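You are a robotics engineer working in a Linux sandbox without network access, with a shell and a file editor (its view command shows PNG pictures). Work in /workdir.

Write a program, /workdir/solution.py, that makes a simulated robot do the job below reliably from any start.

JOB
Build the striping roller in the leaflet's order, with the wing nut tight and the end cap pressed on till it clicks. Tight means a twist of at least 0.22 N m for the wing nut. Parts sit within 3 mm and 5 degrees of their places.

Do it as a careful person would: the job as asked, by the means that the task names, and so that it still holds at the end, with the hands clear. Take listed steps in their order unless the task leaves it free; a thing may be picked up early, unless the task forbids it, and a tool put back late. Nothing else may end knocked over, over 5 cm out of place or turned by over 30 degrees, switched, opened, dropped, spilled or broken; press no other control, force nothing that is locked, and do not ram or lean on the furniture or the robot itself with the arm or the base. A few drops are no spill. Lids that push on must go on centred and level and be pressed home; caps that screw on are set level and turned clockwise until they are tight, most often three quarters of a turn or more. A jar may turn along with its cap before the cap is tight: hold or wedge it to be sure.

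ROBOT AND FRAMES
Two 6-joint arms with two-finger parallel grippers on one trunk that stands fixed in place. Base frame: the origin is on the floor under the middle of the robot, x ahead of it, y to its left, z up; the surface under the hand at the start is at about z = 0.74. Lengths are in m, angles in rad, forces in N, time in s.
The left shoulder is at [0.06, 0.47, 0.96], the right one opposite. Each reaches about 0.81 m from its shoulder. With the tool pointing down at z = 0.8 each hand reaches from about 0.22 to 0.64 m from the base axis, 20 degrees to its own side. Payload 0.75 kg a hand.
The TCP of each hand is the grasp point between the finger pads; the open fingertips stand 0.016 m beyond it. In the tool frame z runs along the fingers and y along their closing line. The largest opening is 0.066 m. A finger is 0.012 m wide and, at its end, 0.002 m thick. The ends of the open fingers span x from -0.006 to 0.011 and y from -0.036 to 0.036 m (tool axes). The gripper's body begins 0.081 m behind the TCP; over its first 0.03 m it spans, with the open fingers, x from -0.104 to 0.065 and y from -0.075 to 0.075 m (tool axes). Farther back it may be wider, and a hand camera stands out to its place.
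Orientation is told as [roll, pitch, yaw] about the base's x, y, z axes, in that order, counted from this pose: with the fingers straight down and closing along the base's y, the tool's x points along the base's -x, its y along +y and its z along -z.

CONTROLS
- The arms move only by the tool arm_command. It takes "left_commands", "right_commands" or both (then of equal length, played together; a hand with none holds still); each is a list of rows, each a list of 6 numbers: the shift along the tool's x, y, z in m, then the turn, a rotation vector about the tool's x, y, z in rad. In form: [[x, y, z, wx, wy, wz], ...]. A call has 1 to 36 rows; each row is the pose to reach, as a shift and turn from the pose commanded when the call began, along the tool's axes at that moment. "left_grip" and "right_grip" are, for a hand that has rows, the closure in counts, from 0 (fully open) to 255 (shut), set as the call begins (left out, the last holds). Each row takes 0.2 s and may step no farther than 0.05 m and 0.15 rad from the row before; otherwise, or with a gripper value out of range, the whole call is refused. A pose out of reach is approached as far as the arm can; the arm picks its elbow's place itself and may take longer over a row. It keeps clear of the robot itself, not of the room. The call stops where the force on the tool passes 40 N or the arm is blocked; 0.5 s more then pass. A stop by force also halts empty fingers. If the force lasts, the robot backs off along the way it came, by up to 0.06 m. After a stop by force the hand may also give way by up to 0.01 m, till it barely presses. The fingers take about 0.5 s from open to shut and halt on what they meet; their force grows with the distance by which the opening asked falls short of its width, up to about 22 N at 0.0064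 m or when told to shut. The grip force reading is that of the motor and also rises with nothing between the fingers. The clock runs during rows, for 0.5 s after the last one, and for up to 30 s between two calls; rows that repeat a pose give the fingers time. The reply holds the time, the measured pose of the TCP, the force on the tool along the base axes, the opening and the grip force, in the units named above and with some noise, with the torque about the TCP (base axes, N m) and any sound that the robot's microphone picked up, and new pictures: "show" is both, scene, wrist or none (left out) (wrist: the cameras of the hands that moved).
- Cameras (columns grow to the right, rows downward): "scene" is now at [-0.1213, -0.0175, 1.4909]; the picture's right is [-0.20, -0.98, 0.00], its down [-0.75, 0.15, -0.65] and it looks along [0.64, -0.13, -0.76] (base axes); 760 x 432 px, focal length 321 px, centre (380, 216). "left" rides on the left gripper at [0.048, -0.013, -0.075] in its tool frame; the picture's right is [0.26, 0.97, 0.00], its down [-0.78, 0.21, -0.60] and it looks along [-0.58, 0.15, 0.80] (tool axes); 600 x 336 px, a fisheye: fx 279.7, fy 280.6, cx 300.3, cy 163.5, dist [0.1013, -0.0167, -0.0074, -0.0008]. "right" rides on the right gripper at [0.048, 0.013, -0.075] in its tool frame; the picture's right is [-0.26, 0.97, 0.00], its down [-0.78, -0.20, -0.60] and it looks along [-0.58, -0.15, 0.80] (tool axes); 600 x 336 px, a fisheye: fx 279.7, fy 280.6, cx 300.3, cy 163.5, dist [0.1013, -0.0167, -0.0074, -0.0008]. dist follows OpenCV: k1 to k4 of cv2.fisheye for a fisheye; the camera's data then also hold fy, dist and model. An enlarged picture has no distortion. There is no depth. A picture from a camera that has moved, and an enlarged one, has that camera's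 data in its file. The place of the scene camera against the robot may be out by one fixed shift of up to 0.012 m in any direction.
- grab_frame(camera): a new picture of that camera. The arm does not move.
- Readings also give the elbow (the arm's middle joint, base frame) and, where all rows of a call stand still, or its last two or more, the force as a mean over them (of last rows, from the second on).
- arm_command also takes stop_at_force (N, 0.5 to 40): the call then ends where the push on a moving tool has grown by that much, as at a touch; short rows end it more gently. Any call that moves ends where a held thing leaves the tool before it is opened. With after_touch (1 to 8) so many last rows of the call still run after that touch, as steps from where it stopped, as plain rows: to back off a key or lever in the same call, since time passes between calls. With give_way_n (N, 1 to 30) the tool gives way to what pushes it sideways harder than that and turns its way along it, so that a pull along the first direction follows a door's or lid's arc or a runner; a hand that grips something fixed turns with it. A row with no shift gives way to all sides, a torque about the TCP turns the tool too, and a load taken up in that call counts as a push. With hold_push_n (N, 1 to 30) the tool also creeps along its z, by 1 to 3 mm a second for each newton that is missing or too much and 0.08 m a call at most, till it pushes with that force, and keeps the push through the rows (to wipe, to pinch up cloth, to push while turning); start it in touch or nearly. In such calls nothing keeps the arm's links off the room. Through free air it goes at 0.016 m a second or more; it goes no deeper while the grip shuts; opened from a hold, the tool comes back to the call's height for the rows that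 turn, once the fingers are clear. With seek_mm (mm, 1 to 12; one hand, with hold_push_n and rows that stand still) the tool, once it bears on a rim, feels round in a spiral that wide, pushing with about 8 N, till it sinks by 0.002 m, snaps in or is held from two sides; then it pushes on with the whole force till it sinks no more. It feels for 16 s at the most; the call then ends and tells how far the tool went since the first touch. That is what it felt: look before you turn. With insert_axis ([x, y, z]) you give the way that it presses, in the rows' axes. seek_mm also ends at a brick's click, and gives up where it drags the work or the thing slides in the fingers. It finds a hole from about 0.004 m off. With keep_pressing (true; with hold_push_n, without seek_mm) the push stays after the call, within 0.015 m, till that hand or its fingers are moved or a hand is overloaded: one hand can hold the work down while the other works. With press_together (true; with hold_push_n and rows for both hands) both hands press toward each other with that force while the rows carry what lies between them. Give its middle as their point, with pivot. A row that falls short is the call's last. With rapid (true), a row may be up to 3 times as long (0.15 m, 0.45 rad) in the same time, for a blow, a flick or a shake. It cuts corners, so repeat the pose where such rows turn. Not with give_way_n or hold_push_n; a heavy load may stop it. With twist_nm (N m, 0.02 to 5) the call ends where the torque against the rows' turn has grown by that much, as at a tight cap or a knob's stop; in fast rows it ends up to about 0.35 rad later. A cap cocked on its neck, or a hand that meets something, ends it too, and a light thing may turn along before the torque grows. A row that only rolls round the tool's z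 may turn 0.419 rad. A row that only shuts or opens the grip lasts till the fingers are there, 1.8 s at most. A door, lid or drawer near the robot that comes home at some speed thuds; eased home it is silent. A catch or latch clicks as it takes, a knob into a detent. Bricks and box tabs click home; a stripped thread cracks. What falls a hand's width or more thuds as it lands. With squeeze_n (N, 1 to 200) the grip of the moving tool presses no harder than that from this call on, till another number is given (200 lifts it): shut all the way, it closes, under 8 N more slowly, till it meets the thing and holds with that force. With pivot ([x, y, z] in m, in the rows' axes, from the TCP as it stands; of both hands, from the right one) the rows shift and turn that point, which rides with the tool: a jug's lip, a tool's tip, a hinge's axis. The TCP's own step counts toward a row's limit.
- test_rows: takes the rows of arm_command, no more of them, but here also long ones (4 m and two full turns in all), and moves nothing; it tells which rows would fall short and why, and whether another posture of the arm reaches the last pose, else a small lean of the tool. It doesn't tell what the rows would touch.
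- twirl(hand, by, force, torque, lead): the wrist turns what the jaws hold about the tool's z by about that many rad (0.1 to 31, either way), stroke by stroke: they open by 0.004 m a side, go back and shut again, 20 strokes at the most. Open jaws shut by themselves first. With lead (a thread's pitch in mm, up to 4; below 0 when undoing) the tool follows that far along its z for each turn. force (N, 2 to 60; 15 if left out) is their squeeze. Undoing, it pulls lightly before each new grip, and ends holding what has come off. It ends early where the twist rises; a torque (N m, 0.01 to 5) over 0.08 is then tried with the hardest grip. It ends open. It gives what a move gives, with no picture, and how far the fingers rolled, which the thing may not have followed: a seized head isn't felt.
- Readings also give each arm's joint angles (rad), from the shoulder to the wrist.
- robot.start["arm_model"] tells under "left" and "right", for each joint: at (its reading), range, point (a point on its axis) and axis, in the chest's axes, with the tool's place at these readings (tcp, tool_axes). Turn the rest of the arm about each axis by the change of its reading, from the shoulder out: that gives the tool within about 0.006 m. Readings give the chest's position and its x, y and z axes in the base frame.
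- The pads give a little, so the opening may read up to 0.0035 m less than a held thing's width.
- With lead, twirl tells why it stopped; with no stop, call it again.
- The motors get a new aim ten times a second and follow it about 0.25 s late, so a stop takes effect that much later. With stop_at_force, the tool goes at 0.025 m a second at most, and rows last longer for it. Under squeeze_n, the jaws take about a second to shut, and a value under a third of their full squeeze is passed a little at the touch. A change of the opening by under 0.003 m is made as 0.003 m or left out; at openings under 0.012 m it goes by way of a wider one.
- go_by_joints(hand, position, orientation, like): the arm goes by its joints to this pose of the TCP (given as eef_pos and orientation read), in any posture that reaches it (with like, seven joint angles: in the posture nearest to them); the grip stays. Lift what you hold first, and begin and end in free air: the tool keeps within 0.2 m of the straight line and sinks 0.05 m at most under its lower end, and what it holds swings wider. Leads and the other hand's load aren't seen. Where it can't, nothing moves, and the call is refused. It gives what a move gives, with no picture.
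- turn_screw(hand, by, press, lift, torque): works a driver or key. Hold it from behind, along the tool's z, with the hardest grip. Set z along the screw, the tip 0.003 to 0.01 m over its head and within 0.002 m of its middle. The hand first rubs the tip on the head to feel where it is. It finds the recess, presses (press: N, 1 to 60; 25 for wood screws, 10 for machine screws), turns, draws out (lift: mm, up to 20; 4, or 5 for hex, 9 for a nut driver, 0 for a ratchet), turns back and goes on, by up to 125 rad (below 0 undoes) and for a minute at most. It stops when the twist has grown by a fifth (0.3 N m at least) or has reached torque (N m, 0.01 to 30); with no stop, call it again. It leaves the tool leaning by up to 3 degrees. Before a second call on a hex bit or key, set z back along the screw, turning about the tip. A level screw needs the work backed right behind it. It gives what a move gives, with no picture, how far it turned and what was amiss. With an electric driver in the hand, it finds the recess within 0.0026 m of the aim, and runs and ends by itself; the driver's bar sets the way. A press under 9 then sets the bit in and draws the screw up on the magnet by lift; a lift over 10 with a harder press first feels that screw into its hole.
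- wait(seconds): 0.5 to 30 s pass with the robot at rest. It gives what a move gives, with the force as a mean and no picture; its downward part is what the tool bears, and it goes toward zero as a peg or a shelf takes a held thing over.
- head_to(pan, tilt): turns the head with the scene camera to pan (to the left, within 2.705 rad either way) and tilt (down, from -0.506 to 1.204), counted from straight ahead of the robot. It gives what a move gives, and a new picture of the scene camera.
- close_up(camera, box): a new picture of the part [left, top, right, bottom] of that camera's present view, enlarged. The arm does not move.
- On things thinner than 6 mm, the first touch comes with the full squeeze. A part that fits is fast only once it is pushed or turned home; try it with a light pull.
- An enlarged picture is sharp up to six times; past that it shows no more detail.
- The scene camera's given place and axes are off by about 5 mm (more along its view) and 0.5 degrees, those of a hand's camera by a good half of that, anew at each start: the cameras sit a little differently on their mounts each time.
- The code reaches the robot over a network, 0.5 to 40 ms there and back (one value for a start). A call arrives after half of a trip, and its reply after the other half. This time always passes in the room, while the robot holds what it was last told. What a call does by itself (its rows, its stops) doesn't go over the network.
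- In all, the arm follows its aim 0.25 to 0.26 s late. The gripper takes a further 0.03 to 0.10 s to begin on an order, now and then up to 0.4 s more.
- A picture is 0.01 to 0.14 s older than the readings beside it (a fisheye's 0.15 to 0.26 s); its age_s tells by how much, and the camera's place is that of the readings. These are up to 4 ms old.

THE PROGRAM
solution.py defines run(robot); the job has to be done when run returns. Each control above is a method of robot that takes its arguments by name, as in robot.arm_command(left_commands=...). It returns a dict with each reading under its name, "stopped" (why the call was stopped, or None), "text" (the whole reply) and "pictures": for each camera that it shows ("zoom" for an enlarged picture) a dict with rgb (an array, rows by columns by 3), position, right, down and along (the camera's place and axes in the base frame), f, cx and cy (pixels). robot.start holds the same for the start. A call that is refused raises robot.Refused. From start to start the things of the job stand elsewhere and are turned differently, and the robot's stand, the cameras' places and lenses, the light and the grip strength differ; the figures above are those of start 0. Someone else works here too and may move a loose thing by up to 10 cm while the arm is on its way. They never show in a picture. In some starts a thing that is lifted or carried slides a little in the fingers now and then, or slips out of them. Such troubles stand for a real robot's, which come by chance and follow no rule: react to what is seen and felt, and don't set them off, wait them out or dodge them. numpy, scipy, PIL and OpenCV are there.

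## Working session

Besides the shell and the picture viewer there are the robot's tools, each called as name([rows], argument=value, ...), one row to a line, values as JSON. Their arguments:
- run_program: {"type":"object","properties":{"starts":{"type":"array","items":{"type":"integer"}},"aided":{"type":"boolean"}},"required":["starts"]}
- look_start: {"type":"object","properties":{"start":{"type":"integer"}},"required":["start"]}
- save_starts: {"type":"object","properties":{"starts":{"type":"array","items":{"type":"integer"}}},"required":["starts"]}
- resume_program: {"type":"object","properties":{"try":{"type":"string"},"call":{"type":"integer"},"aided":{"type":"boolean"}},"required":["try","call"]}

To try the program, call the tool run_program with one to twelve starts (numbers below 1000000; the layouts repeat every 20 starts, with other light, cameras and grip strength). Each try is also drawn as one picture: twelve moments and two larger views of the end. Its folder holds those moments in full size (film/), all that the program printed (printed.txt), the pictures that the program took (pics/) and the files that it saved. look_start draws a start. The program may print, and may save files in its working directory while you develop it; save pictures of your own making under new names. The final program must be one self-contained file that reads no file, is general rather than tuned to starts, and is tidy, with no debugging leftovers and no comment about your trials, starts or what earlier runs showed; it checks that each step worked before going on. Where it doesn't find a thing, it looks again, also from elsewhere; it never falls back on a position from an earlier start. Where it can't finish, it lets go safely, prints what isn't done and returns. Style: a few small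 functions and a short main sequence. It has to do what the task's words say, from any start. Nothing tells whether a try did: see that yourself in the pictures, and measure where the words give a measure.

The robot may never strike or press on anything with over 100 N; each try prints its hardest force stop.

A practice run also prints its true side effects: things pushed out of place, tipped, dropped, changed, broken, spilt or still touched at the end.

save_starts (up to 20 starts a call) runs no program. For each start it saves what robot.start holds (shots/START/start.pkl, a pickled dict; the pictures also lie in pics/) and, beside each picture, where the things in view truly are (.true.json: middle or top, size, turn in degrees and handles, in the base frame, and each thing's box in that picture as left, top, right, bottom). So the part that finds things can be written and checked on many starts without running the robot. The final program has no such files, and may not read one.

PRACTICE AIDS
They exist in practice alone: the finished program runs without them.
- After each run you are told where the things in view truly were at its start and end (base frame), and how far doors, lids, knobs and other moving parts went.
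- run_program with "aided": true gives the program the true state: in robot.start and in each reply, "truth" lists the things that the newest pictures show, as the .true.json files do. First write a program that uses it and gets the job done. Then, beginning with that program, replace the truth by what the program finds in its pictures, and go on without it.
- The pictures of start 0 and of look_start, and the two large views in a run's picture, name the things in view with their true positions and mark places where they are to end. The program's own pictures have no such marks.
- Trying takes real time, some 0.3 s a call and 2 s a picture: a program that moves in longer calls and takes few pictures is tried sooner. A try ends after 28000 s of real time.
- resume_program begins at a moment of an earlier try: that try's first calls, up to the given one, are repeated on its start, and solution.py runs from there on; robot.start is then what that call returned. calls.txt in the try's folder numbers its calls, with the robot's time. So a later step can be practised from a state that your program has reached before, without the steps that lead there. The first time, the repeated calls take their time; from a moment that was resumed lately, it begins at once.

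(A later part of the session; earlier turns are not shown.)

```bash
cd /workdir && cat src/e_hand.py src/f_fetch.py
```

```text
# ----------------------------------------------------------------------------------------- hands

class Hand(Arm):
    """An arm with its camera. All places are as this arm's own readings and pictures give them."""

    def __init__(self, robot, side):
        super().__init__(robot, side)
        self.camera = robot.start["pictures"][side]
        self.mount = (self.camera["position"] - self.at) @ self.axes
        self.lens = np.array([self.camera[key] for key in ("right", "down", "along")]) @ self.axes
        self.corner = np.array([0.005, 0, 0.016])  # the middle between the fingers' lower corners, in tool axes
        self.home = self.shoulder + [0.36, -0.03 * np.sign(self.shoulder[1]), 0.04]
        self.axle = None  # the fit of the axle's tip
        self.load = None  # the fit of the held part, in tool axes
        self.post = None  # from where it watches the axle
        self.source = None  # where the held part was taken: place, tilt and roll

    @property
    def tip(self):
        return self.at + self.axes @ self.corner

    @property
    def held(self):
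        return Fit(self.load.score, self.at + self.axes @ self.load.at, self.axes @ self.load.axes)

    @property
    def threaded(self):
        """Whether the held part is on the axle."""
        x, y, z = (self.held.at - self.axle.at) @ self.axle.axes
        return self.clicked or z < -0.003 and np.hypot(x, y) < min(0.005, -0.6 * z)

    def hold(self, fit):
        self.load = Fit(fit.score, (fit.at - self.at) @ self.axes, self.axes.T @ fit.axes)

    def travel(self, at, tilt=TILT, roll=0, height=CARRY_Z):
        """Goes up to this height, over and down to this place."""
        attitude = (TILT, 0) if self.load is None else (self.tilt, self.roll)
        if self.at[2] < height - 0.015:
            self.line(np.r_[self.at[:2], height], *attitude, step=0.04)
        if at[2] < height:
            self.line(np.r_[at[:2], height], *attitude, step=0.045)
        self.line(at, tilt, roll, step=0.04)

    def park(self):
        if np.linalg.norm(self.goal - self.home) > 0.001:
            self.travel(self.home)

    def view(self, at, half):
        """An enlarged picture that shows at least half around this place."""
        x, y, z = sight = self.lens @ ((at - self.at) @ self.axes - self.mount)
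        camera, size = self.camera, np.array(self.camera["rgb"].shape[1::-1])
        angle = np.arctan2(np.hypot(x, y), z)
        angle *= np.polyval(np.r_[camera["dist"][::-1], 1], angle ** 2)
        middle = np.array([camera["cx"], camera["cy"]]) + camera["f"] * angle * unit(np.array([x, y]))
        reach = np.clip(camera["f"] * half / np.linalg.norm(sight), 50, size[1] / 2)
        middle = np.clip(middle, reach, size - reach)
        box = np.r_[middle - reach, middle + reach].tolist()
        return View(self.robot.close_up(camera=self.side, box=box)["pictures"]["zoom"])

    def find(self, name, guess, within, deep=None, **options):
        """Looks for a part near this fit."""
        view = self.view(guess.at + 0.005 * UP, 1.3 * span_of(name) + within + 0.004)
        return view.locate(PARTS[name].shape, guess.at, guess.axes, within, deep, **options)

    def find_fingers(self):
        """Measures where the open fingers end, against the camera; tells whether they were seen."""
        view = self.view(self.tip, 0.05)
        steps = np.arange(-0.009, 0.0091, 0.001)
        places = self.tip + np.stack(np.meshgrid(steps, steps, steps), axis=-1).reshape(-1, 3) @ self.axes.T
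        fit = view.best(FINGERS, places, [self.axes], stiffness=0.3)
        if fit.score > 0.55:
            self.corner = (fit.at - self.at) @ self.axes
        return fit.score > 0.55

    def in_fingers(self, points):
        """Whether points, in the held part's axes, lie in one of the fingers."""
        x, y, z = np.moveaxis(self.load.at + points @ self.load.axes.T - self.corner, -1, 0)
        y = np.abs(y) - self.width / 2
        return (z < 0.0025) & (x < 0.002 - 0.09 * z) & (x > 0.38 * z - 0.012) & (y > -0.001) & (y < 0.005 - 0.65 * z)

    def attitude(self, direction, wanted):
        """The tilt and roll that turn a direction, which rides with the tool, to the wanted one."""
        spin, out = np.degrees(np.cross(direction, wanted)), self.outward(self.at)
        return self.tilt - spin @ np.cross(UP, out), self.roll + spin @ out / np.sin(np.radians(self.tilt))

    def bring(self, point, target, attitude=None):
        """Brings a point that rides with the tool to the target."""
        tilt, roll = attitude or (self.tilt, self.roll)
        self.line(target - aim(self.azimuth(target), tilt, roll) @ ((point - self.at) @ self.axes), tilt, roll)

    def grips(self, name):
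        return -0.004 < self.width - 2 * PARTS[name].radius < 0.002


def first_look(hand, thing, tilt):
    """Hovers over a thing that the scene camera has named, and finds it with the hand's camera."""
    hand.travel(thing.at + 0.075 * UP - 0.085 * np.sin(np.radians(tilt)) * hand.outward(thing.at), tilt)
    spins = range(0, 180, 15) if thing.name == "wing nut" else (0,)
    fit = hand.find(thing.name, Fit(0, thing.at, np.eye(3)), 0.042, 0.03, leans=(-0.07, 0, 0.07), spins=spins)
    if fit.score < 0.55 or fit.axes[2, 2] < 0.96:
        raise Hitch(f"the {thing.name} was not found", thing)
    return fit


def pick(hand, thing, tilt=TILT):
    """Takes a part, low on its sides; returns how far it lay from where the scene camera had it."""
    fit = first_look(hand, thing, tilt)
    shift, lean = fit.at - thing.at, np.radians(tilt)
    if tilt == STEEP:
        hand.line(hand.at, tilt, wrap(hand.azimuth(fit.at) - heading(fit.axes[:, 0])), grip=110)
    lift = max(0.003 if tilt == STEEP else 0.0015, thing.height / 2 - 0.005, 0.004 * (thing.name == "end cap"))

    def grasp():
        return fit.at + lift * fit.axes[:, 2] + 0.005 * np.cos(2 * lean) * hand.axes[:, 0]

    for gap, within in ((0.035, 0.015), (0.014, 0.008), (0, 0.008)):
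        level = hand.attitude(hand.axes @ [-np.sin(lean), 0, -np.cos(lean)], fit.axes[:, 2])
        hand.bring(hand.tip, grasp() + gap * fit.axes[:, 2], level if gap and tilt != STEEP else None)
        closer = hand.find(thing.name, fit, within)
        if closer.score > 0.55:
            fit = closer
        elif gap and closer.score < 0.42:
            raise Hitch(f"the {thing.name} was moved")
    for _ in range(2):
        if np.abs(grasp() - hand.tip).max() > 0.0012:
            hand.nudge(0.7 * (grasp() - hand.tip))
    hand.grip(SHUT)
    hand.hold(fit)
    hand.source, hand.clicked = (hand.at, hand.tilt, hand.roll), False
    if not hand.grips(thing.name):
        raise Hitch(f"the grip on the {thing.name} is wrong")
    hand.line(hand.at + 0.05 * UP)
    check_load(hand, thing.name)
    return shift


def check_load(hand, name):
    """Looks how the part lies in the fingers."""
    for within, lean in ((0.004, 0.05), (0.012, 0.2)):
        if hand.grips(name):
            fit = hand.find(name, hand.held, within, leans=(-lean, 0, lean))
            if fit.score > 0.5:
                return hand.hold(fit)
    raise Hitch(f"the {name} has slipped")


def put(hand, at, tilt, roll, height=CARRY_Z):
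    """Lowers the held part until the board bears it, near this place of the TCP, and lets go."""
    hand.travel(at + 0.02 * UP, tilt, roll, height)
    for _ in range(12):
        hand.nudge(-0.004 * UP)
        if hand.at[2] - hand.goal[2] > 0.004:
            break
    hand.line(hand.at)
    hand.grip(OPEN)
    hand.load = None
    hand.line(hand.at + 0.07 * UP)


def back_off(hand):
    """Rises and draws back from wherever the hand is, and knows its commanded pose again."""
    back = -hand.outward(hand.at)
    with suppress(Stop):
        hand.send([(hand.sent[0] + rise * UP + (rise - 0.015) * back, hand.sent[1]) for rise in (0.015, 0.03, 0.045)])
    at = hand.at + 0.03 * (back + UP)
    hand.jump_to(np.r_[at[:2], np.clip(at[2], BOARD_Z + 0.1, CARRY_Z + 0.02)], hand.tilt)


def recover(hand):
    """Gets clear after a hitch. What is held goes back, unless it lies on the board or is on the axle."""
    if hand.load is None or hand.width < 0.002 or hand.at[2] < hand.source[0][2] + 0.006 or hand.threaded:
        hand.load = None
        hand.grip(OPEN)
    if np.linalg.norm(hand.at - hand.home) > 0.02:
        back_off(hand)
    if hand.load is not None:
        put(hand, *hand.source)
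    hand.park()


# -------------------------------------------------------------------------------- fetching parts

class Bench:
    """The two hands and what is known of the work."""

    def __init__(self, robot):
        self.robot, self.head = robot, None
        self.left, self.right = self.hands = Hand(robot, "left"), Hand(robot, "right")
        self.frame = []  # its pieces, as the scene camera has them
        self.spots = []  # places that surely lie on the board
        self.misses = []  # things that the scene camera named and no hand found
        self.tips = []  # heights of the axle's tip, as the right hand has measured them
        self.bare = AXLE_LENGTH  # how much of the axle is still free

    def views(self):
        """Pictures of the board with the hands out of the way, from one head pose after the other."""
        for hand in self.hands:
            hand.park()
        height, width = self.robot.start["pictures"]["scene"]["rgb"].shape[:2]
        for pose in HEAD_POSES:
            if pose != self.head:
                self.robot.head_to(pan=pose[0], tilt=pose[1])
                self.head = pose
            box = [0.25 * width, 0.25 * height, 0.75 * width, 0.75 * height]
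            yield View(self.robot.close_up(camera="scene", box=box)["pictures"]["zoom"])


def room(hand, at, obstacles):
    """How far the fingers and the leaning gripper stay from the obstacles when they grip here."""
    at, out = at[:2], hand.outward(at)[:2]
    jaw, gaps = 0.036 * np.array([-out[1], out[0]]), []
    for thing in obstacles:
        gaps.append(distance_to(thing.at[:2], at - jaw, at + jaw) - thing.radius - 0.008)
        if thing.height > 0.02:
            body = at - max(0, 0.115 - thing.height) * out, at - (0.09 + thing.height) * out
            gaps.append(distance_to(thing.at[:2], *body) - thing.radius - min(0.06, 0.03 + thing.height / 3))
    return min(gaps)


def free_spot(bench, obstacles, left_reach=0.64):
    """A clear place on the board at which both hands can grip."""
    def merit(at):
        clear = min(np.linalg.norm(at - thing.at) - thing.radius - 0.025 for thing in obstacles)
        beyond = max(0, bench.left.distance(at) - left_reach, bench.right.distance(at) - 0.65)
        gaps = [room(hand, at, obstacles) for hand in bench.hands]
        return min(0.03, clear, *gaps) - 2 * beyond - 0.02 * abs(bench.right.distance(at) - 0.58)

    return max(bench.spots, key=merit)


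def find_axle(hand, guess, stands):
    """Closes in on the axle's tip over these stands, each given as how far short of it and over it."""
    fit, within, leans = Fit(0, guess, np.eye(3)), 0.045, np.arange(-0.15, 0.16, 0.03)
    for short, over in stands:
        for aside in (0, 0.01, -0.01, 0.02):
            hand.post = fit.at - short * hand.outward(guess) + (over + aside) * UP
            hand.travel(hand.post, height=0)
            view = hand.view(fit.at - 0.02 * UP, within + 0.025)
            found, sure = view.locate_axle(fit.at, fit.axes, within, leans, 0.06)
            if found.score > (0.55 if sure else 0.7 if aside == 0.02 else 1):
                break
        else:
            raise Hitch("the axle was not found")
        fit, within, leans = found, 0.02, (-0.03, 0, 0.03)
    hand.axle = fit


def prepare(bench):
    """Finds the frame and the board; then each hand finds its own fingers and the axle."""
    for hand in bench.hands:
        hand.jump_to(hand.home)
    for view in bench.views():
        bench.frame = find_frame(view)
        things = [thing for thing in find_parts(view, bench.frame) if thing.score > 0.66]
        if bench.frame and len(things) > 5:
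            break
    else:
        raise Hitch("the frame and the parts were not found")
    hull = cv2.convexHull(np.float32([thing.at[:2] for thing in things + bench.frame[:1]]))
    bench.spots = [np.r_[at, BOARD_Z] for at in PLAN[::6, ::6].reshape(-1, 2)
                   if cv2.pointPolygonTest(hull, tuple(at), False) >= 0]
    spot = free_spot(bench, things + bench.frame)
    for hand, stands in zip(bench.hands, ([(0.15, 0.02), (0.15, 0.04)], [(0.14, 0.02), (0.07, 0.02), (0.02, 0.02)])):
        for reach in (0.52, 0.49, 0.55, 0.46):
            hand.travel(spot + (reach - hand.distance(spot)) * hand.outward(spot) + 0.125 * UP, tilt=0)
            if hand.find_fingers():
                break
        else:
            raise Hitch(f"the {hand.side} camera did not find its fingers")
        hand.line(np.r_[hand.at[:2], CARRY_Z], TILT)
        find_axle(hand, bench.frame[0].at + AXLE_HEIGHT * UP, stands)
        hand.park()


def choose(bench, name, favoured):
    """The part of this name that is best to take, the hand for it, and what else stands on the board."""
    options = []
    for view in bench.views():
        things = find_parts(view, bench.frame)
        for thing in (thing for thing in things if thing.name == name):
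            others = [other for other in things if other.score > 0.5 and not overlap(thing, other)] + bench.frame
            doubt = 8 * max(0, 0.72 - thing.score) + 4 * sum(overlap(thing, miss) for miss in bench.misses)
            for hand in bench.hands:
                reach = hand.distance(thing.at)
                effort = (hand is not favoured) + 1.5 * (reach > 0.69) + 1.5 * (room(hand, thing.at, others) < 0)
                if reach < 0.73:
                    options.append((doubt + effort + reach / 2, doubt, thing, hand, others))
        if any(option[1] < 1 for option in options):
            break
    if not options:
        raise Hitch(f"no {name} was seen within reach")
    return min(options, key=lambda option: option[0])[2:]


def pass_on(bench, hand, thing, others, shift):
    """Sets the held part down where both hands reach it; from a steep grip, with the wings along the right arm."""
    spot, roll = free_spot(bench, others, 0.56 if thing.name == "wing nut" else 0.64), hand.roll
    if hand.tilt == STEEP:
        wings = heading(hand.held.axes[:, 0]) + hand.azimuth(spot) - hand.azimuth(hand.at)
        roll = wrap(roll + wings - bench.right.azimuth(spot) - 8)
    low = all(room(hand, at, bench.frame) > 0.01 for at in np.linspace(thing.at, spot, 12))
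    at = spot + shift - aim(hand.azimuth(spot), hand.tilt, roll) @ hand.load.at
    put(hand, at, hand.tilt, roll, at[2] + 0.05 if low else CARRY_Z)


def fetch(bench, name):
    """Gets a part of this name into the right hand; the wing nut is first laid so that its hub can be gripped."""
    ready = name != "wing nut"
    for _ in range(4):
        thing, hand, others = choose(bench, name, bench.right if ready else bench.left)
        steep = name == "wing nut" and hand is bench.left and hand.distance(thing.at) < 0.575
        shift = pick(hand, thing, STEEP if steep else TILT)
        if ready and hand is bench.right:
            return
        pass_on(bench, hand, thing, others, shift)
        ready = ready or steep
    raise Hitch(f"the {name} did not get into the right hand's reach")
```

```bash
cd /workdir && cat src/g_mount.py src/h_nut.py src/i_run.py; cat dev/trace.py
```

```text
# -------------------------------------------------------------------------------- work at the axle

def watch(left, length, tilt=TILT, shown=0):
    """Looks from the left hand's post at this length of the axle's top; returns the view and the tip."""
    left.travel(left.post, tilt, height=0)
    view = left.view(left.axle.at - shown / 2 * UP, 0.042 + 0.35 * shown)
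    fit = view.locate(rod(length), left.axle.at, left.axle.axes, 0.012 if tilt < TILT else 0.007, 0.002,
                      stiffness=max(STIFF, 0.003 / length))
    at = view.eye + unit(fit.at - view.eye) * np.linalg.norm(left.axle.at - view.eye)
    return view, fit._replace(at=at) if fit.score > 0.55 else left.axle


def seen_by_right(right, name, bare):
    """The held part and, sideways, what shows of the axle under it; also gives that side."""
    def in_part(points):
        x, y, z = np.moveaxis((axle.at + points @ axle.axes.T - held.at) @ held.axes, -1, 0)
        return (np.hypot(x, y) < part.radius + 0.001) & (z > -0.001) & (z < part.height + 0.001)

    part, axle = PARTS[name], right.axle
    view = right.view(right.held.at - 0.005 * UP, max(1.3 * span_of(name) + 0.008, 0.03))
    held = view.locate(part.shape, right.held.at, right.held.axes, 0.002)
    if held.score < 0.5 or not right.grips(name):
        check_load(right, name)
        held = right.held
    right.hold(held)
    shape = view.uncovered(rod(bare, with_tip=False), axle.at, axle.axes, in_part)
    if len(shape.points) >= 8:
        fit = view.locate(shape, axle.at, axle.axes, 0.005, 0.001, stiffness=STIFF if bare > 0.04 else 0.15)
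        axle = fit if fit.score > 0.35 else axle
    side = unit(np.cross(axle.axes[:, 2], right.axle.at - view.eye))
    return held, axle._replace(at=right.axle.at + (axle.at - right.axle.at) @ side * side), side


def gauge(bench, name, backdrop):
    """By both hands' cameras: the way across to the axle, the gap over its tip, and the lean of the held part."""
    left, right = bench.hands
    held, axle, side = seen_by_right(right, name, bench.bare)
    up, way = axle.axes[:, 2], axle.at - held.at
    to_left = turn(np.cross(up, left.axle.axes[:, 2]))
    view = left.view(left.axle.at, 0.042)
    axle2 = view.follow(backdrop, left.axle) if -way @ up > 0.002 else left.axle
    at, axes = axle2.at - to_left @ way, to_left @ held.axes
    shape = view.uncovered(PARTS[name].shape, at, axes, right.in_fingers)
    held2 = view.without(backdrop).locate(shape, at, axes, 0.006 if bench.tips else 0.012, 0.003, (-0.04, 0, 0.04))
    if held2.score < 0.3:
        raise Hitch(f"the {name} cannot be made out over the axle")
    side2 = unit(np.cross(axle2.axes[:, 2], axle2.at - view.eye))
    rise2, way2 = unit(np.cross(side2, axle2.at - view.eye)), axle2.at - held2.at
    way = np.linalg.solve([side, side2 @ to_left, rise2 @ to_left], [way @ side, way2 @ side2, way2 @ rise2])
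    bench.tips.append((held.at + way)[2])
    stray = bench.tips[-1] - np.median(bench.tips[-5:])
    way -= (stray - np.clip(stray, -0.0015, 0.0015)) * up
    right.axle = axle._replace(at=held.at + way)
    leans = [(up - held.axes[:, 2]) @ side, (axle2.axes - held2.axes)[:, 2] @ side2, 0]
    return way - way @ up * up, -way @ up, np.linalg.solve([side, side2 @ to_left, up], leans)


def thread(bench, name):
    """Lines the held part up over the axle and lowers it, again and again until it is seen to be on."""
    hand = bench.right
    hand.travel(hand.axle.at + 0.05 * UP, hand.tilt, hand.roll)
    check_load(hand, name)
    backdrop, bench.left.axle = watch(bench.left, min(bench.bare, 0.04))
    hand.bring(hand.held.at, hand.axle.at + 0.014 * UP, hand.attitude(hand.held.axes[:, 2], hand.axle.axes[:, 2]))
    for _ in range(18):
        across, gap, lean = gauge(bench, name, backdrop)
        up = hand.axle.axes[:, 2]
        if hand.threaded:
            return
        if gap > 0.007 and np.linalg.norm(lean) > 0.025:
            hand.bring(hand.held.at, hand.held.at + across + (0.009 - gap) * up, hand.attitude(up, unit(up + lean)))
        else:
            hand.settle(hand.at + across + (0.0042 - gap) * up)
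            if 0.0015 < gap < 0.008 and np.linalg.norm(across) < 0.003:
                hand.nudge(-0.012 * up, step=0.003, planar=True)
    raise Hitch(f"the {name} did not go onto the axle")


def let_go(hand, depth):
    """Slides the held part this much farther down the axle and lets it go."""
    hand.nudge(-depth * hand.axle.axes[:, 2], step=0.004)
    hand.grip(OPEN)
    hand.load = None
    hand.line(hand.at - 0.04 * hand.outward(hand.at) + 0.06 * UP)


def on_axle(bench, name):
    """Whether a part of this name is seen on the axle, over those that were there before."""
    part, steep = PARTS[name], bench.bare > 0.06
    view, axle = watch(bench.left, bench.bare - part.height * steep, 20 if steep else TILT, shown=bench.bare)
    axle = axle if steep else bench.left.axle
    up = axle.axes[:, 2]
    side = unit(np.cross(up, axle.at - view.eye))
    places = np.array([axle.at - depth * up + aside * side for aside in np.arange(-0.005, 0.0051, 0.001)
                       for depth in np.arange(0, 0.012 if name == "end cap" else bench.bare + 0.008, 0.001)])
    spins = range(0, 180, 10) if name == "wing nut" else (0,)
    return view.best(part.shape, places, [axle.axes @ turn(np.radians(spin) * UP) for spin in spins], STIFF).score > 0.48


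def mount(bench, name):
    """Puts one part on the axle, with new tries after a hitch, until it is seen there."""
    trouble = f"the {name} is not seen on the axle"
    for _ in range(6):
        fetched = False
        try:
            fetch(bench, name)
            fetched = True
            thread(bench, name)
            let_go(bench.right, 0.005 if name in ("wing nut", "end cap") else 0.01)
        except Hitch as hitch:
            trouble = hitch.args[0]
            bench.misses += hitch.args[1:]
            for hand in bench.hands:
                recover(hand)
        if fetched and on_axle(bench, name):
            bench.bare -= PARTS[name].height
            bench.misses.clear()
            return
    raise Hitch(trouble)


def press_cap(hand):
    """Presses on the cap's top with the shut fingers, harder and harder, until it clicks."""
    up = hand.axle.axes[:, 2]
    for _ in range(3):
        if hand.clicked:
            return
        hand.travel(hand.axle.at + 0.05 * UP, hand.tilt, hand.roll)
        hand.bring(hand.tip, hand.axle.at + 0.018 * up)
        cap = hand.find("end cap", hand.axle._replace(at=hand.axle.at - 0.0075 * up), 0.006, 0.003, stiffness=STIFF)
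        if cap.score < 0.5:
            raise Hitch("the end cap is not seen on the axle")
        top = cap.at + PARTS["end cap"].height * up
        hand.grip(SHUT)
        hand.settle(hand.at + top + 0.004 * up - hand.tip)
        hand.nudge(-0.006 * up, step=0.003, planar=True)
        with suppress(Stop):
            for force in range(5, 61, 5):
                if not hand.clicked and (top - hand.tip) @ up < 0.008:
                    hand.push(-force * up)
        hand.line(hand.at + 0.03 * UP, planar=True)
        hand.grip(OPEN)
    if not hand.clicked:
        raise Hitch("the end cap did not click")


# ---------------------------------------------------------------------------------- the wing nut
# The hand cannot stand over the axle, so it turns the nut in strokes, swinging round it while it
# leans. Yaw and wings are angles from the arm's own direction, and a stroke lowers both.

SWING = 33  # as far as the arm can yaw, either way
TWIST = 0.3  # N m beyond the arm's own friction; 0.22 counts as tight


def axes_at(hand, at):
    up = hand.axle.axes[:, 2]
    side = unit(np.cross(up, hand.outward(at)))
    return np.c_[np.cross(side, up), side, up]


def stance(hand, at, yaw, q):
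    """Joint angles that set the fingertips on both sides of this point of the axle."""
    axes = axes_at(hand, at) @ aim(yaw, TILT)
    return hand.linkage.inverse(at - axes @ hand.corner, axes, q, upright=False)


def sweep(hand, track, start, end, **options):
    """Swings from yaw to yaw, with the fingertips at the places that track gives for each."""
    path = [hand.q]
    for yaw in np.linspace(start, end, int(abs(end - start) / 8) + 2)[1:]:
        path.append(stance(hand, track(yaw), yaw, path[-1]))
    hand.play(path[1:], **options)


def see_nut(hand, at, within):
    """The place of the nut's foot, the angle of its wings, and its gap to the end disc."""
    axes, shape, disc = axes_at(hand, at), PARTS["wing nut"].shape, PARTS["end disc"]
    turns = [axes @ turn(np.radians(spin) * UP) for spin in range(0, 180, 5)]
    for least, within, layers in ((0.6, within, 3), (0.52, within + 0.004, 7)):
        view = hand.view(at + 0.004 * UP, 0.03 + within)
        places = view.lattice(at, within, within, layers)
        fits = sorted((view.search(shape, places, turns[i:i + 6], keep=1)[0] for i in range(0, 36, 6)), key=score_of)
        nut = max((view.refine(shape, fit, [STIFF, STIFF, FREE]) for fit in fits[-layers:]), key=score_of)
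        if nut.score > least:
            up = nut.axes[:, 2]
            under = view.best(disc.shape, nut.at - np.arange(0.006, 0.02, 0.0005)[:, None] * up, [nut.axes], STIFF)
            return nut.at, wrap(heading(nut.axes[:, 0] @ axes)), (nut.at - under.at) @ up - disc.height
    raise Hitch("the wing nut is not seen on the axle")


def yaw_to_grip(wings):
    """The yaw that starts the longest stroke, with the fingers either on the hub or on the wings' tips."""
    grips = ((wings, 19, 43), (wrap(wings + 90), 5, 12))
    return max(min(SWING, angle + ahead) for angle, ahead, behind in grips if angle - behind < SWING)


def learn_track(hand):
    """Where the nut's foot seems to be at each yaw, as the factors of a parabola."""
    up = hand.axle.axes[:, 2]
    hand.travel(hand.axle.at + 0.045 * UP)
    hand.bring(hand.tip, hand.axle.at + 0.005 * up)
    middle = see_nut(hand, hand.axle.at - 0.022 * up, 0.01)[0]
    yaws, places = [0, -SWING, SWING], []
    for start, end in zip([0] + yaws, yaws):
        sweep(hand, lambda yaw: middle + 0.016 * up, start, end)
        places.append(see_nut(hand, middle, 0.009)[0])
    return np.polyfit(yaws, places, 2)


def turn_nut(hand):
    """Turns the nut stroke by stroke until it stands on the disc and has twice borne the twist."""
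    up, curve, lift = hand.axle.axes[:, 2], learn_track(hand), 0.006

    def foot(yaw):
        return np.array([yaw ** 2, yaw, 1]) @ curve

    def track(yaw):
        return foot(yaw) + lift * up

    yaw, goal, twists, firm = SWING, SWING, [], 0
    for _ in range(75):
        sweep(hand, track, yaw, goal, grip=OPEN, pause=4 * (hand.width < 0.06))
        at, wings, gap = see_nut(hand, foot(goal), 0.004)
        curve[2] += (at - foot(goal)) * [0.3, 0.3, 1]
        low = 0.004 - (hand.tip - at) @ up
        yaw, goal, lift = goal, yaw_to_grip(wings), np.clip(lift + 0.5 * low, 0.002, 0.01)
        if not -8 < yaw - goal < 6 or abs(low) > 0.003:
            continue
        try:
            sweep(hand, track, yaw, -SWING, grip=SHUT, pause=4, twist_nm=TWIST + 0.2)
            twists.append(hand.torque @ up)
            tight = twists[-1] - np.percentile(twists + [0.15], 40) > TWIST
            yaw, goal = -SWING, yaw_to_grip(wrap(wings - SWING - yaw))
        except Stop as stop:
            hand.grip(OPEN)
            hand.send([(hand.sent[0] + 0.03 * UP, hand.sent[1])])
            hand.jump(stance(hand, foot(0) + 0.035 * up, 0, hand.q))
            yaw, tight = 0, "torque" in stop.args[0]
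        firm += tight and gap < 0.0015
        if firm == 2:
            return
    raise Hitch("the wing nut did not get tight")


def tighten(bench):
    bench.left.park()
    for last_try in (False, True):
        try:
            return turn_nut(bench.right)
        except Hitch:
            if last_try:
                raise
        finally:
            recover(bench.right)


# --------------------------------------------------------------------------------------- the job

def run(robot):
    bench, steps = Bench(robot), list(LEAFLET)
    try:
        prepare(bench)
        while steps:
            mount(bench, steps[0])
            if steps[0] == "wing nut":
                tighten(bench)
            if steps[0] == "end cap":
                press_cap(bench.right)
            steps.pop(0)
        print("The roller is built.")
    except Hitch as hitch:
        print(f"Not done: {', '.join(steps)}; {hitch.args[0]}.")
    for hand in bench.hands:
        try:
            recover(hand) if steps else hand.park()
        except Hitch:
            print(f"The {hand.side} hand could not be cleared.")


# ======================= development overlay (not part of the final program)
import pickle, functools, time, builtins, traceback
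np.set_printoptions(precision=4, suppress=True, linewidth=200)
LIMIT = [2600]
OUT = open('log.txt', 'w'); FITS = []; RB = []
def say(*a): builtins.print(*a, file=OUT, flush=True)
NM = {'narrow ring': 'narrow foam ring', 'wide ring': 'wide foam ring'}
class Log:
    def __init__(s, robot):
        s.r = robot; s.start = robot.start; s.Refused = robot.Refused; s.log = []; s.last = dict(robot.start)
    def __getattr__(s, n):
        def f(**k):
            if s.last['clock'] > LIMIT[0]: raise TimeoutError('overlay limit')
            r = getattr(s.r, n)(**k)
            q = {a: b for a, b in r.items() if a != 'pictures'}
            q['pictures'] = {c: {a: b for a, b in p.items() if a != 'rgb'} for c, p in r.get('pictures', {}).items()}
            s.log.append((n, k, q, None)); s.last.update(r)
            if n in ('arm_command', 'go_by_joints'):
                t = [l for l in r['text'].split('\n') if not l.startswith(('left_', 'right_', 'chest', 'head', 'clock')) and 'joints allow' not in l]
                if t or r['stopped']: say('   >>', len(s.log), r['stopped'], t, r['right_contact_force'], r['right_wrist_torque'])
            return r
        return f
def tr(name, near=None):
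    T = [t for t in RB[0].last.get('truth', []) if t['name'] == NM.get(name, name)]
    if not T: return ''
    t = min(T, key=lambda t: np.linalg.norm(np.array(t['centre']) - (near if near is not None else [0.605, -0.039, 0.95]))); return t['centre'], t['tilt'], t['yaw']
def mm(v): return np.round(np.array(v) * 1000, 1).tolist()
def stamp(): return '#%d t%.0f' % (len(RB[0].log), RB[0].last['clock'])
def traced(name, show, owner=None):
    f = getattr(owner, name) if owner else globals()[name]
    def g(*a, **k):
        n = len(FITS)
        try: r = f(*a, **k)
        except Hitch as h:
            say(' ', stamp(), name, 'HITCH', h.args[0], 'fits', n, [round(float(x[2][0]), 2) for x in FITS[n:]][-6:]); raise
        say(' ', stamp(), name, 'f%d' % n, [round(float(x[2][0]), 2) for x in FITS[n:]][:8] if name not in ('pick', 'mount', 'thread') else '', *show(r, *a, **k)); return r
    setattr(owner, name, g) if owner else globals().__setitem__(name, g)
_init, _best = View.__init__, View.best
def init(s, p): _init(s, p); s.n = len(RB[0].log)
def best(s, shape, *a, **k):
    f = _best(s, shape, *a, **k); FITS.append((s.n, shape.edges((s.eye - f.at) @ f.axes)[0], tuple(f))); return f
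View.__init__, View.best = init, best
_refine = View.refine
def refine(s, shape, first, stiffness):
    f = _refine(s, shape, first, stiffness)
    if np.ndim(stiffness): FITS.append((s.n, shape.edges((s.eye - f.at) @ f.axes)[0], tuple(f)))
    return f
View.refine = refine
def B(h): o = h.outward(h.at); return np.array([o, np.cross(UP, o), UP])
traced('find_fingers', lambda r, h: (h.side, mm(h.corner)), Hand)
traced('find_axle', lambda r, h, g, s: (h.side, mm(B(h) @ (h.axle.at - g)), B(h) @ h.axle.axes[:, 2]))
traced('choose', lambda r, b, n, f: (n, r[1].side, r[0].at[:2], round(r[0].score, 2), 'room', mm(room(r[1], r[0].at, r[2])), len(r[2]) - len(b.frame)))
traced('free_spot', lambda r, b, o, *a: (r[:2], [mm(room(h, r, o)) for h in b.hands]))
traced('first_look', lambda r, h, t, tilt: (mm(r.at - t.at), r.axes[:, 2]))
traced('check_load', lambda r, h, n: (h.width, mm(B(h) @ (h.tip - h.held.at)), tr(n, h.at)))
traced('pick', lambda r, h, t, *a: ([round(float(x[2][0]), 2) for x in FITS[-4:-1]],))
traced('put', lambda r, h, at, *a: (mm(h.at - at - 0.07 * UP),))
traced('watch', lambda r, l, *a, **k: (mm(r[1].at - l.axle.at),))
traced('gauge', lambda r, b, n, bd: ('e', mm(B(b.right)[:2] @ r[0]), 'gap', mm(r[1]), 'lean', np.round(np.degrees(B(b.right)[:2] @ r[2]), 1).tolist(), tr(n)))
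traced('on_axle', lambda r, b, n: (r, mm(b.left.axle.at[2] - FITS[-1][2][1][2]), mm(b.bare), tr(n)))
traced('see_nut', lambda r, h, at, w: (mm(B(h) @ (r[0] - at)), 'tip', mm(B(h) @ (h.tip - r[0])), 'wings %.0f' % r[1], 'gap', mm(r[2]), tr('wing nut')))
traced('sweep', lambda r, h, t, a, b, *c, **k: ('%.0f -> %.0f' % (a, b), h.width, RB[0].last['right_contact_force'], RB[0].last['right_wrist_torque']))
traced('push', lambda r, h, f: (np.round(f), h.at, RB[0].last['right_contact_force']), Arm)
traced('recover', lambda r, h: (h.side,))
BENCH = []
def state(b):
    return {h.side: {k: v for k, v in h.__dict__.items() if k not in ('robot', 'camera', 'linkage')} for h in b.hands}, {k: v for k, v in b.__dict__.items() if k not in ('robot', 'left', 'right', 'hands')}
def plain(x):
    if isinstance(x, Fit): return ('Fit', *x)
    if isinstance(x, Thing): return ('Thing', *x)
    if isinstance(x, dict): return {k: plain(v) for k, v in x.items()}
    if isinstance(x, (list, tuple)): return type(x)(plain(v) for v in x)
    return x
POINTS = {}
def checkpoint(label, b):
    POINTS[len(RB[0].log)] = label, pickle.dumps(plain(state(b))); say('POINT', label, stamp())
_mount, _tighten = mount, tighten
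def mount(b, name): checkpoint(name, b); _mount(b, name)
def tighten(b): checkpoint('tighten', b); _tighten(b)
_run = run
def run(robot):
    rb = Log(robot); RB.append(rb)
    try: globals().get('main', _run)(rb)
    except Exception: say(traceback.format_exc()); builtins.print(traceback.format_exc()[-600:])
    finally:
        st = {a: b for a, b in rb.start.items() if a != 'pictures'}
        st['cameras'] = {c: {a: (b.shape if a == 'rgb' else b) for a, b in p.items()} for c, p in rb.start['pictures'].items()}
        pickle.dump((st, rb.log), open('log.pkl', 'wb')); pickle.dump(FITS, open('fits.pkl', 'wb')); pickle.dump(POINTS, open('points.pkl', 'wb'))
```

```bash
cd /workdir && ls runs | tail -20; ls dev; ls /tmp/*.py | head -80; cat dev/fv.py; cat /tmp/v2.py; cat dev/nut.py; nproc; free -g
```

```text
032_start2
032_start7
033_start1
033_start2
033_start5
033_start7
034_start1
034_start2
034_start3
034_start5
034_start7
034_start8
035_start10
035_start11
035_start12
035_start13
035_start14
035_start15
035_start16
035_start17
arm2.py
arm3.py
b.sh
base.py
e1.py
e10.py
e11.py
e12.py
e13.py
e14.py
e15.py
e2.py
e3.py
e4.py
e5.py
e6.py
e7.py
e8.py
e9.py
fits.py
fv.py
hand.py
jq.py
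kin.py
lib.py
mkres.py
mont.py
nut.py
plot.py
res.py
strokes.py
t1.py
t2.py
trace.py
vis.py
/tmp/a.py
/tmp/b.py
/tmp/bg.py
/tmp/c.py
/tmp/d.py
/tmp/e.py
/tmp/f.py
/tmp/g1.py
/tmp/g2.py
/tmp/g3.py
/tmp/g4.py
/tmp/m.py
/tmp/p1.py
/tmp/r1.py
/tmp/s.py
/tmp/s2.py
/tmp/s3.py
/tmp/short.py
/tmp/t.py
/tmp/t2.py
/tmp/v2.py
"""python3 dev/fv.py RUN 'sel' [size] [pad] : sheet of fits -> /tmp/sheet.png"""
import sys, pickle, glob, json, os, numpy as np, cv2
def load_lib():
    g = {}
    exec(''.join(open(f).read() for f in sorted(glob.glob('/workdir/src/*.py'))), g); return g
import functools
@functools.lru_cache(None)
def logs(run): return pickle.load(open(run + '/log.pkl', 'rb'))
@functools.lru_cache(None)
def index(run):
    st, log = logs(run)
    files = [f for f in sorted(glob.glob(run + '/pics/*.png'), key=lambda f: int(os.path.basename(f).split('_')[0])) if '/000_' not in f]
    calls = [(i + 1, p) for i, (n, k, r, t) in enumerate(log) for p in r['pictures'].values()]
    if len(files) != len(calls): print('pics', len(files), len(calls))
    return {n: dict(p, file=f) for (n, p), f in zip(calls, files)}
def picture(run, n):
    p = dict(index(run)[n]); f = p['file']; p['position'] = np.array(p['position']); p['rgb'] = cv2.imread(f)[..., ::-1].copy(); return p
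def pix(p, pts):
    d = (pts - p['position']) @ np.array([p['right'], p['down'], p['along']]).T
    return np.array([p['cx'], p['cy']]) + p['f'] * d[:, :2] / d[:, 2:]
def tile(p, pts, label, size, pad, dots=True):
    u = pix(p, pts); c = (u.max(0) + u.min(0)) / 2; h = np.ptp(u, axis=0).max() / 2 * pad; s = size / 2 / h
    im = cv2.warpAffine(p['rgb'], np.array([[s, 0, size / 2 - s * c[0]], [0, s, size / 2 - s * c[1]]]), (size, size), flags=cv2.INTER_AREA if s < 1 else cv2.INTER_LINEAR)
    if dots:
        for q in (u - c) * s + size / 2: cv2.circle(im, (int(q[0] * 4), int(q[1] * 4)), 3, (255, 0, 255), -1, cv2.LINE_AA, 2)
    cv2.putText(im, label, (3, 12), 0, 0.42, (0, 0, 0), 3); cv2.putText(im, label, (3, 12), 0, 0.42, (255, 255, 0), 1); return im
def sheet(tiles, cols, out='/tmp/sheet.png'):
    tiles = tiles + [0 * tiles[0]] * (-len(tiles) % cols)
    cv2.imwrite(out, np.vstack([np.hstack(tiles[i:i + cols]) for i in range(0, len(tiles), cols)])[..., ::-1])
if __name__ == '__main__':
    run = sys.argv[1]; F = pickle.load(open(run + '/fits.pkl', 'rb')); sel = eval('np.r_[%s]' % sys.argv[2])
    size = int(sys.argv[3]) if len(sys.argv) > 3 else 230; pad = float(sys.argv[4]) if len(sys.argv) > 4 else 1.8
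    T = [tile(picture(run, F[i][0]), F[i][2][1] + F[i][1] @ F[i][2][2].T, f'{i} #{F[i][0]} {F[i][2][0]:.2f}', size, pad) for i in sel if i < len(F)]
    sheet(T, min(len(T), 1400 // size))
import sys; sys.path.insert(0,'/workdir/dev')
from fv import *
T=[]
for spec in sys.argv[3:]:
    run,sel=spec.split('='); run='runs/'+run
    F=pickle.load(open(run+'/fits.pkl','rb'))
    T+=[tile(picture(run,F[i][0]),F[i][2][1]+F[i][1]@F[i][2][2].T,f'{run.split("t")[-1]}: {i} {F[i][2][0]:.2f}',int(sys.argv[1]),float(sys.argv[2])) for i in eval('np.r_[%s]'%sel)]
sheet(T,min(len(T),1400//int(sys.argv[1])))
import sys,re
for run in sys.argv[1:]:
    L=open('runs/'+run+'/log.txt').read().split('POINT tighten')[-1].split('\n'); rows=[]; cur=None; tot=0; prev=None
    for l in L:
        m=re.search(r'#(\d+) t(\d+) see_nut f\d+ .*tip (\[.*?\]) wings (\S+) gap (\S+) \(\[.*, (\S+)\], \S+ (\S+)\)',l)
        if m:
            y=float(m[7]); tot+=0 if prev is None else (prev-y+90)%360-90; 
            if prev is None: first=y
            prev=y; cur=(m[1],m[3],m[4],tot); continue
        m=re.search(r'sweep f\d+ \[\] (\S+) -> (\S+) (\S+) (\[.*?\]) (\[.*?\])',l)
        if m and float(m[3])<0.06: rows.append((cur,m[1],float(m[3])*1000,m[4],m[5]))
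        m=re.search(r'>> \d+ (stopped.*?);.*\] (\[.*?\]) (\[.*?\])$',l)
        if m: rows.append((cur,m[1][-40:],0,m[2],m[3]))
    print('==',run,'first yaw',first,'final',tot-2160,'n',len(rows))
    for r in [r for r in rows if r[0][3]>2160-140][:11]: print('  #%s tip%s w%s past %4.0f | from %s width %.1f %s %s'%(*r[0][:3],r[0][3]-2160,*r[1:]))
2
               total        used        free      shared  buff/cache   available
Mem:               3           0           3           0           0           3
Swap:              0           0           0
```

```bash
cd /workdir && grep -n -E "HITCH|POINT" runs/035_start10/log.txt | tail -40
```

```text
6:POINT end disc #25 t43
18:POINT narrow ring #61 t82
38:POINT short spacer #132 t173
57:POINT narrow ring #204 t265
81:POINT long spacer #314 t397
94:POINT wide ring #356 t448
108:POINT long spacer #431 t538
121:POINT narrow ring #484 t596
139:POINT short spacer #549 t679
157:POINT narrow ring #617 t764
176:POINT end disc #689 t852
195:POINT wing nut #755 t936
204:  #800 t1014 check_load HITCH the wing nut has slipped fits 285 [0.25, 0.42]
205:  #800 t1014 pick HITCH the wing nut has slipped fits 281 [0.62, 0.71, 0.68, 0.68, 0.25, 0.42]
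217:  #861 t1106 check_load HITCH the wing nut has slipped fits 296 [0.36, 0.43]
218:  #861 t1106 pick HITCH the wing nut has slipped fits 292 [0.58, 0.59, 0.69, 0.72, 0.36, 0.43]
232:  #927 t1206 check_load HITCH the wing nut has slipped fits 309 [0.44, 0.45]
246:  #990 t1303 check_load HITCH the wing nut has slipped fits 322 [0.22, 0.49]
247:  #990 t1303 pick HITCH the wing nut has slipped fits 318 [0.6, 0.72, 0.69, 0.7, 0.22, 0.49]
259:  #1052 t1397 check_load HITCH the wing nut has slipped fits 333 [0.48, 0.39]
260:  #1052 t1397 pick HITCH the wing nut has slipped fits 329 [0.59, 0.54, 0.47, 0.53, 0.48, 0.39]
281:POINT tighten #1145 t1526
290:  #1158 t1541 see_nut HITCH the wing nut is not seen on the axle fits 374 [0.23, 0.38, 0.35, 0.47, 0.44, 0.43]
336:  #1220 t1657 see_nut HITCH the wing nut is not seen on the axle fits 507 [0.35, 0.36, 0.35, 0.31, 0.49, 0.52]
```

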